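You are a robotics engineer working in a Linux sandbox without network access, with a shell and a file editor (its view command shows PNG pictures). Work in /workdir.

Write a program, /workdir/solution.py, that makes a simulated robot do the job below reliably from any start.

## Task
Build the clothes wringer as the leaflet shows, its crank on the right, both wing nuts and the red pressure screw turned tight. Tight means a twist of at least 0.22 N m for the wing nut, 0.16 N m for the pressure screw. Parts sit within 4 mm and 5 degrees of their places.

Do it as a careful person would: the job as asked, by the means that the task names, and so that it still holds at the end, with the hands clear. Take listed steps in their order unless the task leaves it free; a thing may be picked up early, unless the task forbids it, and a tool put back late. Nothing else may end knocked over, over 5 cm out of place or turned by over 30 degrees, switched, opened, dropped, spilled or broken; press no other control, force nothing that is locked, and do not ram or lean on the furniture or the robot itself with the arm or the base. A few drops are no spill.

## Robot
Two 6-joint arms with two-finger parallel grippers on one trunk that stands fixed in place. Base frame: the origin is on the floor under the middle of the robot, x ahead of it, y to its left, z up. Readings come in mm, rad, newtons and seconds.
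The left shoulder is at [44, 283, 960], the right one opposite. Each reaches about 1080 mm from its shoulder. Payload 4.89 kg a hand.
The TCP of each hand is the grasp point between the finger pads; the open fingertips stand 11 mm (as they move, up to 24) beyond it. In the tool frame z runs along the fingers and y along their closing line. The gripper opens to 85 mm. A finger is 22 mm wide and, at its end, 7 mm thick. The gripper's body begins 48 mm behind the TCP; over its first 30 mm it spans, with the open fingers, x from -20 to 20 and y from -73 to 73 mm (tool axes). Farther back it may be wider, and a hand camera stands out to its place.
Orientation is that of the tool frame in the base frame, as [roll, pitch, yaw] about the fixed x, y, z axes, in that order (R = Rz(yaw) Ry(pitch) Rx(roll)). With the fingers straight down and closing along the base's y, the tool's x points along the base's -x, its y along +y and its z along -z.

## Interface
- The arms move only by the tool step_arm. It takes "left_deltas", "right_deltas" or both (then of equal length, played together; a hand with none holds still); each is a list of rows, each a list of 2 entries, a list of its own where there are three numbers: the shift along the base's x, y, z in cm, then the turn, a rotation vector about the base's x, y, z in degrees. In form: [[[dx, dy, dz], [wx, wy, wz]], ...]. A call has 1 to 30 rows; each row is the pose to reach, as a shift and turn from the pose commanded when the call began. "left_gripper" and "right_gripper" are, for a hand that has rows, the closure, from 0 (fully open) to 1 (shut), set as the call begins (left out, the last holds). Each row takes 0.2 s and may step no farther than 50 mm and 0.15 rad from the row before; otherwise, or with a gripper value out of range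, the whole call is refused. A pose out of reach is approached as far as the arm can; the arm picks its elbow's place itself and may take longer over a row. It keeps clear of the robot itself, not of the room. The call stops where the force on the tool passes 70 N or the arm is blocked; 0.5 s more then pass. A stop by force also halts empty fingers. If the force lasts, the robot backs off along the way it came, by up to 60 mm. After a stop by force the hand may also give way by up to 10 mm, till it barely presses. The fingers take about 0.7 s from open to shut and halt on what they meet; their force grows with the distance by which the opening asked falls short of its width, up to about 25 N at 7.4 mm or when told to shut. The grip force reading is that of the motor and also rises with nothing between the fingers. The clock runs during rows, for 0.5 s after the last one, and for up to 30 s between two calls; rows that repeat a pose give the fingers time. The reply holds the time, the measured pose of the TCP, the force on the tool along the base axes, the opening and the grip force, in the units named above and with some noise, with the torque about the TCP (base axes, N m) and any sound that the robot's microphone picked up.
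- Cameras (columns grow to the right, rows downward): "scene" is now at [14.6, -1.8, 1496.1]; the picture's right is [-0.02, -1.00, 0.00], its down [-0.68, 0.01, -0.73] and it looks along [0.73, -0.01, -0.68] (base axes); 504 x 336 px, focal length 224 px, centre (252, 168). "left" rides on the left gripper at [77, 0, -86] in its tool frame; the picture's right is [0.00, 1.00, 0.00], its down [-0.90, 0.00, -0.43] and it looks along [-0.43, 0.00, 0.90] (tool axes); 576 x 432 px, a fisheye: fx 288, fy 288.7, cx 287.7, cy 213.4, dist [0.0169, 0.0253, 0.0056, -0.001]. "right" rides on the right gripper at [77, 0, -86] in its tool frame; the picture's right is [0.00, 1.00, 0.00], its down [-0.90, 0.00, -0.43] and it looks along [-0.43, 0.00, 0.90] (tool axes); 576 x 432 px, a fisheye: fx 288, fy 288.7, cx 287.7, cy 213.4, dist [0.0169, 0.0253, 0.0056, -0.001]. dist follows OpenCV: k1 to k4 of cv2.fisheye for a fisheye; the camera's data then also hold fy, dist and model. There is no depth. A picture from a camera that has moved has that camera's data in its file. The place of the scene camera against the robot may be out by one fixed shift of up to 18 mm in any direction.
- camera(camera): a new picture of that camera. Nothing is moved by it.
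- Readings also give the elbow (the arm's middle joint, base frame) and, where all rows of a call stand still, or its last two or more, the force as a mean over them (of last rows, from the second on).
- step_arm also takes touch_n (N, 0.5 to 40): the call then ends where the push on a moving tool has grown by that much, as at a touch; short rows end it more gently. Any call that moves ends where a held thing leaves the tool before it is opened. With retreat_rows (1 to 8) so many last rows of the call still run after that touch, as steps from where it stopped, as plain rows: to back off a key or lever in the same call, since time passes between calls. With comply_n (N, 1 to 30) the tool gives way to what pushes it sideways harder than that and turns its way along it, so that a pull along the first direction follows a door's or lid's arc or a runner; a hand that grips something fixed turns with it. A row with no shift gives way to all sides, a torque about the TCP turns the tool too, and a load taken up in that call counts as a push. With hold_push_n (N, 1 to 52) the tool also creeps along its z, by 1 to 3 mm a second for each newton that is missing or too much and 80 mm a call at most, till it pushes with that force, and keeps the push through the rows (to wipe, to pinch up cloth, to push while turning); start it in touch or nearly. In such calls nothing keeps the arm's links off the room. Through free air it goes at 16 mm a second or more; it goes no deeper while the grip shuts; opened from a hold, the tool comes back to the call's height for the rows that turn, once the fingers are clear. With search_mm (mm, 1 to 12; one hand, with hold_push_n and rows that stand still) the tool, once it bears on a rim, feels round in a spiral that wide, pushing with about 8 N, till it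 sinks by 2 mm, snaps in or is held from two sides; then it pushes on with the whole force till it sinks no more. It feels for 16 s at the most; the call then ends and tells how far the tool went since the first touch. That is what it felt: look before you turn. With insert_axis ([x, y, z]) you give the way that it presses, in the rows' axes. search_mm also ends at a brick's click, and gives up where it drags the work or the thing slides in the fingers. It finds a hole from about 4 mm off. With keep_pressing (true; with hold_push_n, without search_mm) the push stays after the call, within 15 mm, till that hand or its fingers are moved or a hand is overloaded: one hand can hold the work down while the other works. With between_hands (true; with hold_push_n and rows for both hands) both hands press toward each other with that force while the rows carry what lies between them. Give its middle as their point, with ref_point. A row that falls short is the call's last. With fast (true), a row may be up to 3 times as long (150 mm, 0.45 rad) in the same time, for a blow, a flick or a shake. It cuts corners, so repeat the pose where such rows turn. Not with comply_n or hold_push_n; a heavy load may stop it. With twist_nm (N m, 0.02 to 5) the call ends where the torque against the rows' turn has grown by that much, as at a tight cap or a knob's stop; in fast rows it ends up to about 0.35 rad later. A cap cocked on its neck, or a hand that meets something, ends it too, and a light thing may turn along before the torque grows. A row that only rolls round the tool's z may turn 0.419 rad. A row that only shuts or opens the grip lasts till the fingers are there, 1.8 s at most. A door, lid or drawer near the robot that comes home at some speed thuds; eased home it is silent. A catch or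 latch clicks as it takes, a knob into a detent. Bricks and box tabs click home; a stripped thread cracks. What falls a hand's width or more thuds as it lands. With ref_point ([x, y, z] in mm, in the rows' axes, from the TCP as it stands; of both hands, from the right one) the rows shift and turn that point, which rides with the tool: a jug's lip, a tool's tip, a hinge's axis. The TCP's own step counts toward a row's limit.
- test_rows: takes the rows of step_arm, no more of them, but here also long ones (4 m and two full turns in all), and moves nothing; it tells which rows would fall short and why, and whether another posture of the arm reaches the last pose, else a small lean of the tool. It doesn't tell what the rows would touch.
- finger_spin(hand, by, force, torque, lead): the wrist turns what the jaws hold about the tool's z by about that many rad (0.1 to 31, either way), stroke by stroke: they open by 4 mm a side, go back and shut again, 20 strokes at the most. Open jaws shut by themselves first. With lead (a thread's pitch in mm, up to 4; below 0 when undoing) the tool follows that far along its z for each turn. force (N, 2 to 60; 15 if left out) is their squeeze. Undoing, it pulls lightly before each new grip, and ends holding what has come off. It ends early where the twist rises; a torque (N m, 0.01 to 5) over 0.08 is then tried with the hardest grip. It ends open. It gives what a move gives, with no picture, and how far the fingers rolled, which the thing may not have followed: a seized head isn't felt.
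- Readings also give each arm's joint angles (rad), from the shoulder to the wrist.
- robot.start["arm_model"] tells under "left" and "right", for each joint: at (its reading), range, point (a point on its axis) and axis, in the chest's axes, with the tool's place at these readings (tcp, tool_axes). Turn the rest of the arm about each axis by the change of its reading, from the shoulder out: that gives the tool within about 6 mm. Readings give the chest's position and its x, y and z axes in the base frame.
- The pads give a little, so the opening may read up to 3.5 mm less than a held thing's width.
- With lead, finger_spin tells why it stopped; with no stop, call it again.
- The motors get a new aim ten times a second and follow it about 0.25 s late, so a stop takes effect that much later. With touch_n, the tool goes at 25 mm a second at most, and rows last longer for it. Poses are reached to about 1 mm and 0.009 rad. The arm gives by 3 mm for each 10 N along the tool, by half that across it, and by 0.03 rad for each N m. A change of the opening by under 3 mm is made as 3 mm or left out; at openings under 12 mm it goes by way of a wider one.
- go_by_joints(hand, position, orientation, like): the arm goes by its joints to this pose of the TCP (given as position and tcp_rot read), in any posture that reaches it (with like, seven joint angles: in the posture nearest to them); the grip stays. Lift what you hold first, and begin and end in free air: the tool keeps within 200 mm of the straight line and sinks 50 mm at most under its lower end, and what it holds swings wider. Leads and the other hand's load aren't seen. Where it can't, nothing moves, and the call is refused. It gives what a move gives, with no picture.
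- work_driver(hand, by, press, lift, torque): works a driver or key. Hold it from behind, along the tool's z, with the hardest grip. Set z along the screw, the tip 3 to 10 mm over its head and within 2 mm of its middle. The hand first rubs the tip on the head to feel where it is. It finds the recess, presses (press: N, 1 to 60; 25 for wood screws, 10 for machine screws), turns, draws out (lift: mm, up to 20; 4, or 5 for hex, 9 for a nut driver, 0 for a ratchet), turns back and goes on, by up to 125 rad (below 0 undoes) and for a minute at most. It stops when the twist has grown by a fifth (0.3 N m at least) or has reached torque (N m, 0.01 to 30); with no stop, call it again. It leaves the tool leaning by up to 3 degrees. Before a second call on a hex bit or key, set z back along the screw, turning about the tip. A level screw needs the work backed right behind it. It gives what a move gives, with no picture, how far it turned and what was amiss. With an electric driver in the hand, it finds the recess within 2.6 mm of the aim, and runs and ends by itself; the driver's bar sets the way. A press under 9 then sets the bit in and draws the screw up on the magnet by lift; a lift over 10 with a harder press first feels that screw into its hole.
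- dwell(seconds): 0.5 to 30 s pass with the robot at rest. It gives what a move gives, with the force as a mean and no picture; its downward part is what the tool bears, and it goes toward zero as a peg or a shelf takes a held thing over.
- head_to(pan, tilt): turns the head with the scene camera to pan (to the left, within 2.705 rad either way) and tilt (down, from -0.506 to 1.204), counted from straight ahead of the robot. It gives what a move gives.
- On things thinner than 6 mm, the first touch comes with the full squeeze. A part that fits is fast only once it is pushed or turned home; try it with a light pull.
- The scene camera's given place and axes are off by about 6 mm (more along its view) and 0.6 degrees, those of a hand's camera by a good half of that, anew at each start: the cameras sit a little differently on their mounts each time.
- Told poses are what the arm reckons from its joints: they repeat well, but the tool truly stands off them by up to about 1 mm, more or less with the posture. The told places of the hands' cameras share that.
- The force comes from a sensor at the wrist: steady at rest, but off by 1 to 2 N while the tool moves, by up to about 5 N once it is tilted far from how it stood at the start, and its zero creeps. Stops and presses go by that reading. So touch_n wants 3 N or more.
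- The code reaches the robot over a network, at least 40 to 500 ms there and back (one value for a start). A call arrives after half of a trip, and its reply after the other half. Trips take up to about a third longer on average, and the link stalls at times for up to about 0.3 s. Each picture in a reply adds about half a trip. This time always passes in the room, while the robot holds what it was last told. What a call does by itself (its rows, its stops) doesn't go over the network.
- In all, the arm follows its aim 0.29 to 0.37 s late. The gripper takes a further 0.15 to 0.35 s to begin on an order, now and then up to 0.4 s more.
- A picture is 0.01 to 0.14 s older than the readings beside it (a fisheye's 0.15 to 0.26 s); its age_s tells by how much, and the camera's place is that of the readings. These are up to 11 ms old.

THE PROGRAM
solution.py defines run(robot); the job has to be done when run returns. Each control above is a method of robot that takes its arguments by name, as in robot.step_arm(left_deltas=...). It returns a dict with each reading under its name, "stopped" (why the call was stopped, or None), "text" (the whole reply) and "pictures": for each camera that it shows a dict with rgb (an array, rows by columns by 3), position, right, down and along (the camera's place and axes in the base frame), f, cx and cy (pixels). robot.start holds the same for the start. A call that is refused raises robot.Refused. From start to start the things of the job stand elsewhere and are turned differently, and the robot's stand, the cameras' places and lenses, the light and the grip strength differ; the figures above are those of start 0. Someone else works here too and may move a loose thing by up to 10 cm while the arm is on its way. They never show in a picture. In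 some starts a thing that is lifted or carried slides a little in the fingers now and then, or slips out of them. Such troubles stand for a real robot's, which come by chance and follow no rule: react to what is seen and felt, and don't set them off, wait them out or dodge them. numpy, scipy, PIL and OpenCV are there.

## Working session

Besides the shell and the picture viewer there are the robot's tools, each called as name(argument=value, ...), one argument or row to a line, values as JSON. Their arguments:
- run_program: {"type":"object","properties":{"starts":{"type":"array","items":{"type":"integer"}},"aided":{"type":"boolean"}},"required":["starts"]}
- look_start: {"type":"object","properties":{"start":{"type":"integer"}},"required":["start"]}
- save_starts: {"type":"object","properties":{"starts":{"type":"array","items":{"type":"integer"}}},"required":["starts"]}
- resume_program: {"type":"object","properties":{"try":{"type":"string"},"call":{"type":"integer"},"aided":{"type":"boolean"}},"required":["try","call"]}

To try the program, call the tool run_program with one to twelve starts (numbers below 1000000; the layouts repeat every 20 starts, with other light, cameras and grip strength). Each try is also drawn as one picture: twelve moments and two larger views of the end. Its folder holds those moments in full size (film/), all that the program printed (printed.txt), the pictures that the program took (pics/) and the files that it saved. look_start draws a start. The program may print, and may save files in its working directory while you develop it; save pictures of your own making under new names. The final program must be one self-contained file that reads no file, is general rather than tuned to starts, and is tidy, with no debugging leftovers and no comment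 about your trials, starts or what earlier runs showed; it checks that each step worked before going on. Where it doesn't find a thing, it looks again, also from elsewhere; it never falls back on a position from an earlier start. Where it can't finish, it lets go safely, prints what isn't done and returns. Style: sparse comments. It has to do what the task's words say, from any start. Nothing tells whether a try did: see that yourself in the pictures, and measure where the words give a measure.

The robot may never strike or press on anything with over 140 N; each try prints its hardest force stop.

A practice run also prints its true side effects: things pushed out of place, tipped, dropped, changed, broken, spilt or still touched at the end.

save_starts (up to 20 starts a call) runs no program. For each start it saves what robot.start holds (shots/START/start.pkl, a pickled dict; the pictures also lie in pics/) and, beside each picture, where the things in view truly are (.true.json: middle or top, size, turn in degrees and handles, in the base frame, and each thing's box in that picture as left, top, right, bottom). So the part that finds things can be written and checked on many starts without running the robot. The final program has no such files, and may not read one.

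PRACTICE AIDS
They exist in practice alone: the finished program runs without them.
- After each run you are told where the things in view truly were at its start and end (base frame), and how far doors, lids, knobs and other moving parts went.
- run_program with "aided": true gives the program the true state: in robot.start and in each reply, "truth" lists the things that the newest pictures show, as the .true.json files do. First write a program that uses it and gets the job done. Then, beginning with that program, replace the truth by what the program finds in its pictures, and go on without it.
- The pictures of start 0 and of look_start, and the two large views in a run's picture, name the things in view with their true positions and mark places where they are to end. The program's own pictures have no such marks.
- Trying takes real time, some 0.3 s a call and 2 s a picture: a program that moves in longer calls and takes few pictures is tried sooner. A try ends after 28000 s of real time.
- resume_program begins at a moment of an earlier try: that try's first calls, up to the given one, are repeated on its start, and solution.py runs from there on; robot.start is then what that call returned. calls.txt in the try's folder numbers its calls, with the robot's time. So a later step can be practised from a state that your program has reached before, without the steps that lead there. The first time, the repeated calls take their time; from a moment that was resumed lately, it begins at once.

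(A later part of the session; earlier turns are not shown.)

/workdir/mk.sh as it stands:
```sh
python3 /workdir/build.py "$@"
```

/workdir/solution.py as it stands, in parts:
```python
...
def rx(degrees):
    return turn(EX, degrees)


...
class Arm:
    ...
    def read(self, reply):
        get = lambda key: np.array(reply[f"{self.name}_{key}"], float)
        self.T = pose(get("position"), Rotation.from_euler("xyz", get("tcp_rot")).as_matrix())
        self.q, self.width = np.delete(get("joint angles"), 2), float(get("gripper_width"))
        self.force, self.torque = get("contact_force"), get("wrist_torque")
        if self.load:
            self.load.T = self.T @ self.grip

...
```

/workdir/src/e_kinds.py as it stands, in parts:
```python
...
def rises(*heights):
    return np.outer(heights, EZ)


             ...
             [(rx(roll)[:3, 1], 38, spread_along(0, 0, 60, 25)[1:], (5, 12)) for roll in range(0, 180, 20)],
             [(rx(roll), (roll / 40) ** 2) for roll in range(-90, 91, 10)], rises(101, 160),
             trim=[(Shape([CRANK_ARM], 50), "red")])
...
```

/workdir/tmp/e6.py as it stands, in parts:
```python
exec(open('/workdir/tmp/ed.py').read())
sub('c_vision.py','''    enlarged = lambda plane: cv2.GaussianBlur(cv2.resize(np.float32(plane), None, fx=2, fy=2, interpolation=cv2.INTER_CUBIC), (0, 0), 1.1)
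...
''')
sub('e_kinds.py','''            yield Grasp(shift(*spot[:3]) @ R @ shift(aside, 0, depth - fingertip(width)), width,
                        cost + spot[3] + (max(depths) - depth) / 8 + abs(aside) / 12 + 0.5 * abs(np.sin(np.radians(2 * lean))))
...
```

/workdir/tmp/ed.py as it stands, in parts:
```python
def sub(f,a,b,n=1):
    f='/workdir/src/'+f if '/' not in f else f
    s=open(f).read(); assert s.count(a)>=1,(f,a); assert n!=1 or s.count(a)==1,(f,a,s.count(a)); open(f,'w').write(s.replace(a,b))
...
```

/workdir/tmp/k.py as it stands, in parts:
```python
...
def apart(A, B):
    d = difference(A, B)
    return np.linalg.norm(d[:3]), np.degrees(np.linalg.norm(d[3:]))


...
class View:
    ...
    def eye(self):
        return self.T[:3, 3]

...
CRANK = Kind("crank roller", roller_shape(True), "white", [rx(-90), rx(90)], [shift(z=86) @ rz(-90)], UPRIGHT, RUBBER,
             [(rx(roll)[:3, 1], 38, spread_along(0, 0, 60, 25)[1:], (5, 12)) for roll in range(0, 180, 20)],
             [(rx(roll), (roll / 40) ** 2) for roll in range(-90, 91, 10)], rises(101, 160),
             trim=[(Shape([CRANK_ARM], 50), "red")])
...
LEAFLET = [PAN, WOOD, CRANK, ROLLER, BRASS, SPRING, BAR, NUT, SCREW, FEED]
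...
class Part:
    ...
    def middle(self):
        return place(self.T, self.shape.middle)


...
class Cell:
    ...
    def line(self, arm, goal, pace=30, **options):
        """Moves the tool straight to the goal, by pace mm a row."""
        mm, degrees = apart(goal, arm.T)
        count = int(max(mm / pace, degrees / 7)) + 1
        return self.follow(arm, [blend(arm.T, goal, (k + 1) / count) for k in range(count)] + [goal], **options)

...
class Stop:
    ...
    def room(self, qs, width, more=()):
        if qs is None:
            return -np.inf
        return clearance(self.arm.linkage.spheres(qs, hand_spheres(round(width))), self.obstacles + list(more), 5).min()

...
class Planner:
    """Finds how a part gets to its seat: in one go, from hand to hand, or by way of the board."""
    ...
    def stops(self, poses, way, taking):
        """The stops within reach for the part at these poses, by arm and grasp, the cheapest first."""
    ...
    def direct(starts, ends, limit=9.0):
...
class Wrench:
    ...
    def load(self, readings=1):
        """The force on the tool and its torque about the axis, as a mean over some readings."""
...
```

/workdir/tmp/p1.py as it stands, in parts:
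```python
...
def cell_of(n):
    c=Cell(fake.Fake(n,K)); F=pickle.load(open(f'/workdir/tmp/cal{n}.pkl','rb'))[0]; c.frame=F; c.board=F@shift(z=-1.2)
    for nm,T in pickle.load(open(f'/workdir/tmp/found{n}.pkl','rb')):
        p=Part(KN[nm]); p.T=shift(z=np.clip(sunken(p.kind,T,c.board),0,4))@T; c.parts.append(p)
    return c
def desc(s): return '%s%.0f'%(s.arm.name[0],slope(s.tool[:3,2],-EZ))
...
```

```bash
cd /workdir && export OMP_NUM_THREADS=1 OPENBLAS_NUM_THREADS=1; grep -il "crack" runs/*/log.txt runs/*/printed.txt 2>/dev/null | head; grep -h "probe" runs/02[3-9]_start*/log.txt | awk '{print $NF}' | sort -n | tail -8 | tr '\n' ' '; echo; grep -h " crank " runs/027_start*/log.txt | grep -v "plan\|close\|===" | cut -c1-110 | head -24; grep -h "plan crank" runs/029_start*/log.txt | cut -c1-100 | head -24; ls shots/0; python3 -c "
import json
t=json.load(open('shots/0/pics/000_scene.true.json'))
t=t if isinstance(t,list) else t.get('things',t)
for x in t:
    if 'crank' in x['name'] or 'frame' in x['name']: print(x)
"
```

```text
1.01 1.04 1.05 1.11 1.22 1.30 1.31 1.33 
181 491s crank 181 (-4 -30 810)/0/11 plain 
216 567s crank 216 (-4 -30 810)/0/11 plain (-2 0 873)/0/34
289 779s crank 289 (-5 -30 810)/0/13 plain (0 0 873)/0/32
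334 862s crank 334 (-4 -30 810)/0/13 plain (0 0 873)/0/32
368 923s crank 368 (-4 -30 810)/0/13 plain (1 0 873)/0/32
402 985s crank 402 (-4 -30 810)/0/12 plain (1 0 873)/0/32
709 1690s crank 709 (-3 -30 809)/0/10 plain (0 0 873)/0/35
1047 2414s crank 1047 (-3 -29 809)/0/10 plain (0 0 873)/0/35
1381 3137s crank 1381 (-3 -30 809)/0/10 plain (0 0 873)/0/35
1450 3276s crank 1450 (-4 -30 809)/0/10 plain (0 0 873)/0/35
172 431s crank 172 (-5 -29 810)/0/12 plain 
207 511s crank 207 (-5 -29 810)/0/13 plain (3 0 873)/0/32
242 589s crank 242 (-4 -29 809)/0/10 plain (1 0 873)/0/35
277 669s crank 277 (-5 -29 809)/0/10 plain (1 0 873)/0/35
311 738s crank 311 (-5 -29 809)/0/10 plain (1 0 873)/0/35
347 810s crank 347 (-5 -29 809)/0/11 plain (1 0 873)/0/34
707 1640s crank 707 (-5 -29 810)/0/12 plain (1 0 873)/0/33
1054 2464s crank 1054 (-6 -29 810)/0/12 plain (1 0 873)/0/33
1306 3077s crank 1306 (-5 -30 810)/0/12 plain (1 0 873)/0/33
1374 3247s crank 1374 (-5 -30 810)/0/12 plain (1 0 873)/0/33
177 505s crank 177 (-3 -30 809)/0/10 plain 
212 587s crank 212 (-1 -30 809)/0/5 plain (-1 0 873)/0/40
247 671s crank 247 (-2 -30 809)/0/9 plain (1 0 873)/0/36
284 762s crank 284 (-3 -30 809)/0/9 plain (2 0 873)/0/36
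178 414s plan crank roller seat (0.9 right 17.8)
189 437s plan crank roller seat (0.5 right 17.4) 0 0.00
161 361s plan crank roller seat (0.7 right 8.1)
172 382s plan crank roller seat (0.5 right 7.9) 0 0.00
178 506s plan crank roller seat (0.5 left 9.4)
190 531s plan crank roller seat (0.3 left 8.9) 0 0.00
148 375s plan crank roller seat (0.8 right 10.1)
159 395s plan crank roller seat (0.5 right 10.4) 0 0.00
226 503s plan crank roller seat (0.7 right 7.0)
237 524s plan crank roller seat (0.5 right 7.2) 0 0.00
164 431s plan crank roller seat (0.8 right 10.0)
175 452s plan crank roller seat (0.5 right 11.1) 0 0.00
159 384s plan crank roller seat (0.7 right 9.1)
170 405s plan crank roller seat (0.5 right 8.4) 0 0.00
146 349s plan crank roller seat (0.7 left 8.3)
158 375s plan crank roller seat (0.5 left 9.5) 0 0.00
153 381s plan crank roller seat (0.7 right 8.7)
164 403s plan crank roller seat (0.5 right 9.0) 0 0.00
141 338s plan crank roller seat (0.5 left 9.1)
153 366s plan crank roller seat (0.4 left 8.2) 0 0.00
142 344s plan crank roller seat (0.7 right 8.2)
153 364s plan crank roller seat (0.5 right 7.9) 0 -0.30
143 392s plan crank roller seat (0.7 right 8.4)
154 418s plan crank roller seat (0.5 right 8.2) 0 0.00
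pics
start.pkl
{'name': 'wringer frame', 'centre': [827.0, -9.0, 855.0], 'size': [256.0, 134.0, 212.0], 'yaw': -90.0, 'tilt': 0, 'foot_top_z': [749.0, 961.0], 'box': [225, 127, 280, 174]}
{'name': 'crank roller', 'centre': [771.0, -241.0, 771.0], 'size': [311.0, 38.0, 91.0], 'yaw': 0.0, 'tilt': 90, 'foot_top_z': [752.0, 790.0], 'box': [290, 148, 307, 196]}
```

View /workdir/runs/029_start123/film.png

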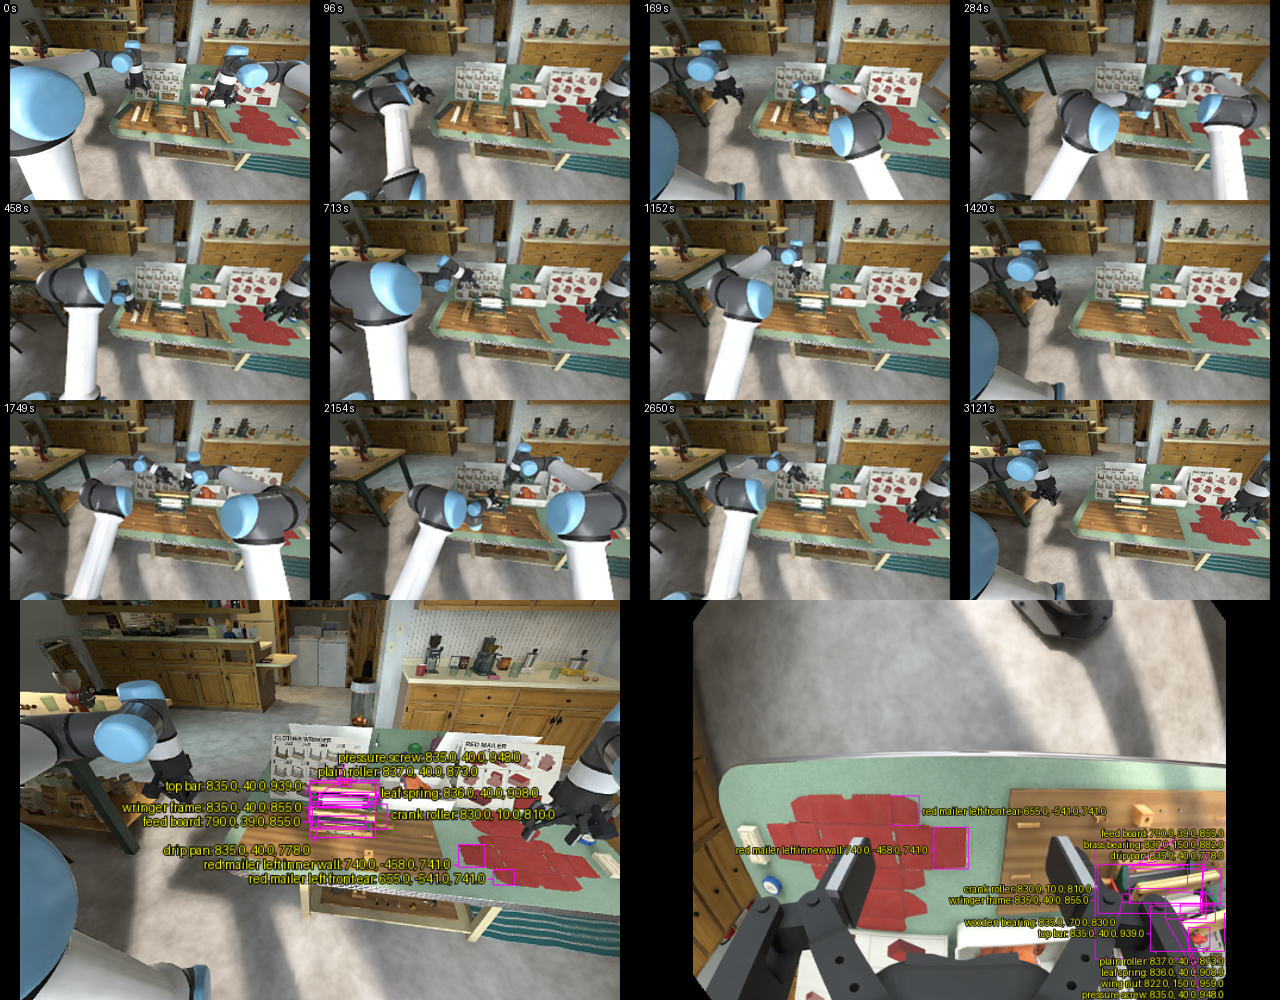

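```bash
cd /workdir && export OMP_NUM_THREADS=1 OPENBLAS_NUM_THREADS=1; cat > tmp/u3.py <<'E'
from p1 import *
old=CRANK.stances
for n in [int(a) for a in sys.argv[1:]]:
    c=cell_of(n); line=[]
    for kind in LEAFLET[:2]:
        ps=sorted([p for p in c.parts if p.kind is kind],key=lambda p:-p.middle[1])
        for p,seat in zip(ps,kind.seats): p.T=c.frame@seat
    p=[p for p in c.parts if p.kind is CRANK][0]; seat=CRANK.seats[0]
    for st in (old,[(np.eye(4),0)]):
        CRANK.stances=st; P=Planner(c,p); P.ends=P.stops([(c.frame@seat@T,k) for T,k in st],CRANK.way@c.frame[:3,:3].T,False); pl=P.direct(P.starts,P.ends)
        line.append('NONE' if not pl else '%.1f %s>%s roll %.0f room %.1f %.1f gap %d %d x %.0f'%(pl.cost,desc(pl.first),desc(pl.then),apart(pl.then.at,c.frame@seat)[1],pl.first.room(pl.first.q,pl.first.opening),pl.then.room(pl.then.q,pl.then.opening),pl.first.opening-38,pl.then.opening-38,(pl.first.grasp.T@[0,0,10,1])[0]))
    print(n,' | '.join(line),flush=True)
E
(python3 tmp/u3.py 0 1 2 3 4 5 6 7 8 9 > tmp/u3a.txt 2>&1 &); python3 tmp/u3.py 10 11 12 13 14 15 16 17 18 19 > tmp/u3b.txt 2>&1; sleep 3; cat tmp/u3a.txt tmp/u3b.txt
```

```text
0 0.7 r9>r60 roll 20 room 5.0 5.0 gap 16 16 x 20 | 2.3 l32>l61 roll 0 room 4.2 5.0 gap 16 16 x -2
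1 0.7 r9>r60 roll 20 room 5.0 5.0 gap 16 16 x 20 | 2.3 r32>r61 roll 0 room 4.0 5.0 gap 16 16 x -2
2 0.7 r10>r60 roll 20 room 5.0 5.0 gap 16 16 x 20 | 2.4 l33>l61 roll 0 room 4.0 5.0 gap 16 16 x -2
3 0.7 r10>r60 roll 20 room 4.9 5.0 gap 16 16 x 20 | 2.7 r33>r61 roll 0 room 3.1 5.0 gap 16 16 x -2
4 0.7 r9>r60 roll 20 room 5.0 5.0 gap 16 16 x 20 | 2.3 r32>r61 roll 0 room 4.4 5.0 gap 16 16 x -2
5 0.7 r9>r60 roll 20 room 5.0 5.0 gap 16 16 x 20 | 2.5 r32>r61 roll 0 room 3.4 5.0 gap 16 16 x -2
6 0.7 r9>r60 roll 20 room 4.4 5.0 gap 16 16 x 20 | 2.4 r33>r61 roll 0 room 3.7 5.0 gap 16 16 x -2
7 0.6 r10>r60 roll 20 room 5.0 5.0 gap 16 16 x 20 | 2.4 l41>l64 roll 0 room 3.3 5.0 gap 16 16 x 16
8 0.7 r8>r60 roll 20 room 5.0 5.0 gap 16 16 x 20 | 2.3 l32>l61 roll 0 room 4.4 5.0 gap 16 16 x -2
9 0.7 l10>l60 roll 20 room 5.0 5.0 gap 16 16 x 20 | 2.3 l33>l61 roll 0 room 4.2 5.0 gap 16 16 x -2
10 1.5 r18>r61 roll 20 room 5.0 5.0 gap 16 16 x 40 | 2.5 l33>l61 roll 0 room 3.5 5.0 gap 16 16 x -2
11 0.7 r8>r60 roll 20 room 5.0 5.0 gap 16 16 x 20 | 2.2 r32>r61 roll 0 room 4.5 5.0 gap 16 16 x -2
12 0.7 r9>r60 roll 20 room 5.0 5.0 gap 16 16 x 20 | 2.6 l33>l61 roll 0 room 3.3 5.0 gap 16 16 x -2
13 0.7 r9>r60 roll 20 room 5.0 5.0 gap 16 16 x 20 | 2.2 l41>l64 roll 0 room 4.0 5.0 gap 16 16 x 16
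14 1.3 r11>r60 roll 20 room 4.9 5.0 gap 16 16 x 0 | 2.5 r34>r61 roll 0 room 3.4 5.0 gap 16 16 x -2
15 0.5 l10>l70 roll 10 room 4.5 5.0 gap 16 16 x 20 | 2.4 r33>r61 roll 0 room 3.8 5.0 gap 16 16 x -2
16 0.7 r9>r60 roll 20 room 4.9 5.0 gap 16 16 x 20 | 2.5 r33>r61 roll 0 room 3.6 5.0 gap 16 16 x -2
17 0.7 r9>r60 roll 20 room 5.0 5.0 gap 16 16 x 20 | 2.3 r32>r61 roll 0 room 4.1 5.0 gap 16 16 x -2
18 0.7 r9>r60 roll 20 room 5.0 5.0 gap 16 16 x 20 | 2.3 r32>r61 roll 0 room 4.0 5.0 gap 16 16 x -2
19 0.7 r9>r60 roll 20 room 4.6 5.0 gap 16 16 x 20 | 2.4 r33>r61 roll 0 room 3.8 5.0 gap 16 16 x -2
```

```bash
cd /workdir && export OMP_NUM_THREADS=1 OPENBLAS_NUM_THREADS=1; cp -r src tmp/src_ctx12b && python3 final.py >/dev/null && cp solution.py tmp/final_v2.py && python3 - <<'E'
exec(open('tmp/ed.py').read())
sub('e_kinds.py','[(rx(roll), (roll / 40) ** 2) for roll in range(-90, 91, 10)], rises(101, 160),','[(rx(roll), 2.6 * bool(roll) + (roll / 40) ** 2) for roll in range(-90, 91, 10)], rises(101, 160),')
E
./mk.sh 8; grep -n "STOP_AT" solution.py | head -2
```

```text
2327:STOP_AT=8
2369:            if k>=min(len(steps),STOP_AT): break
```

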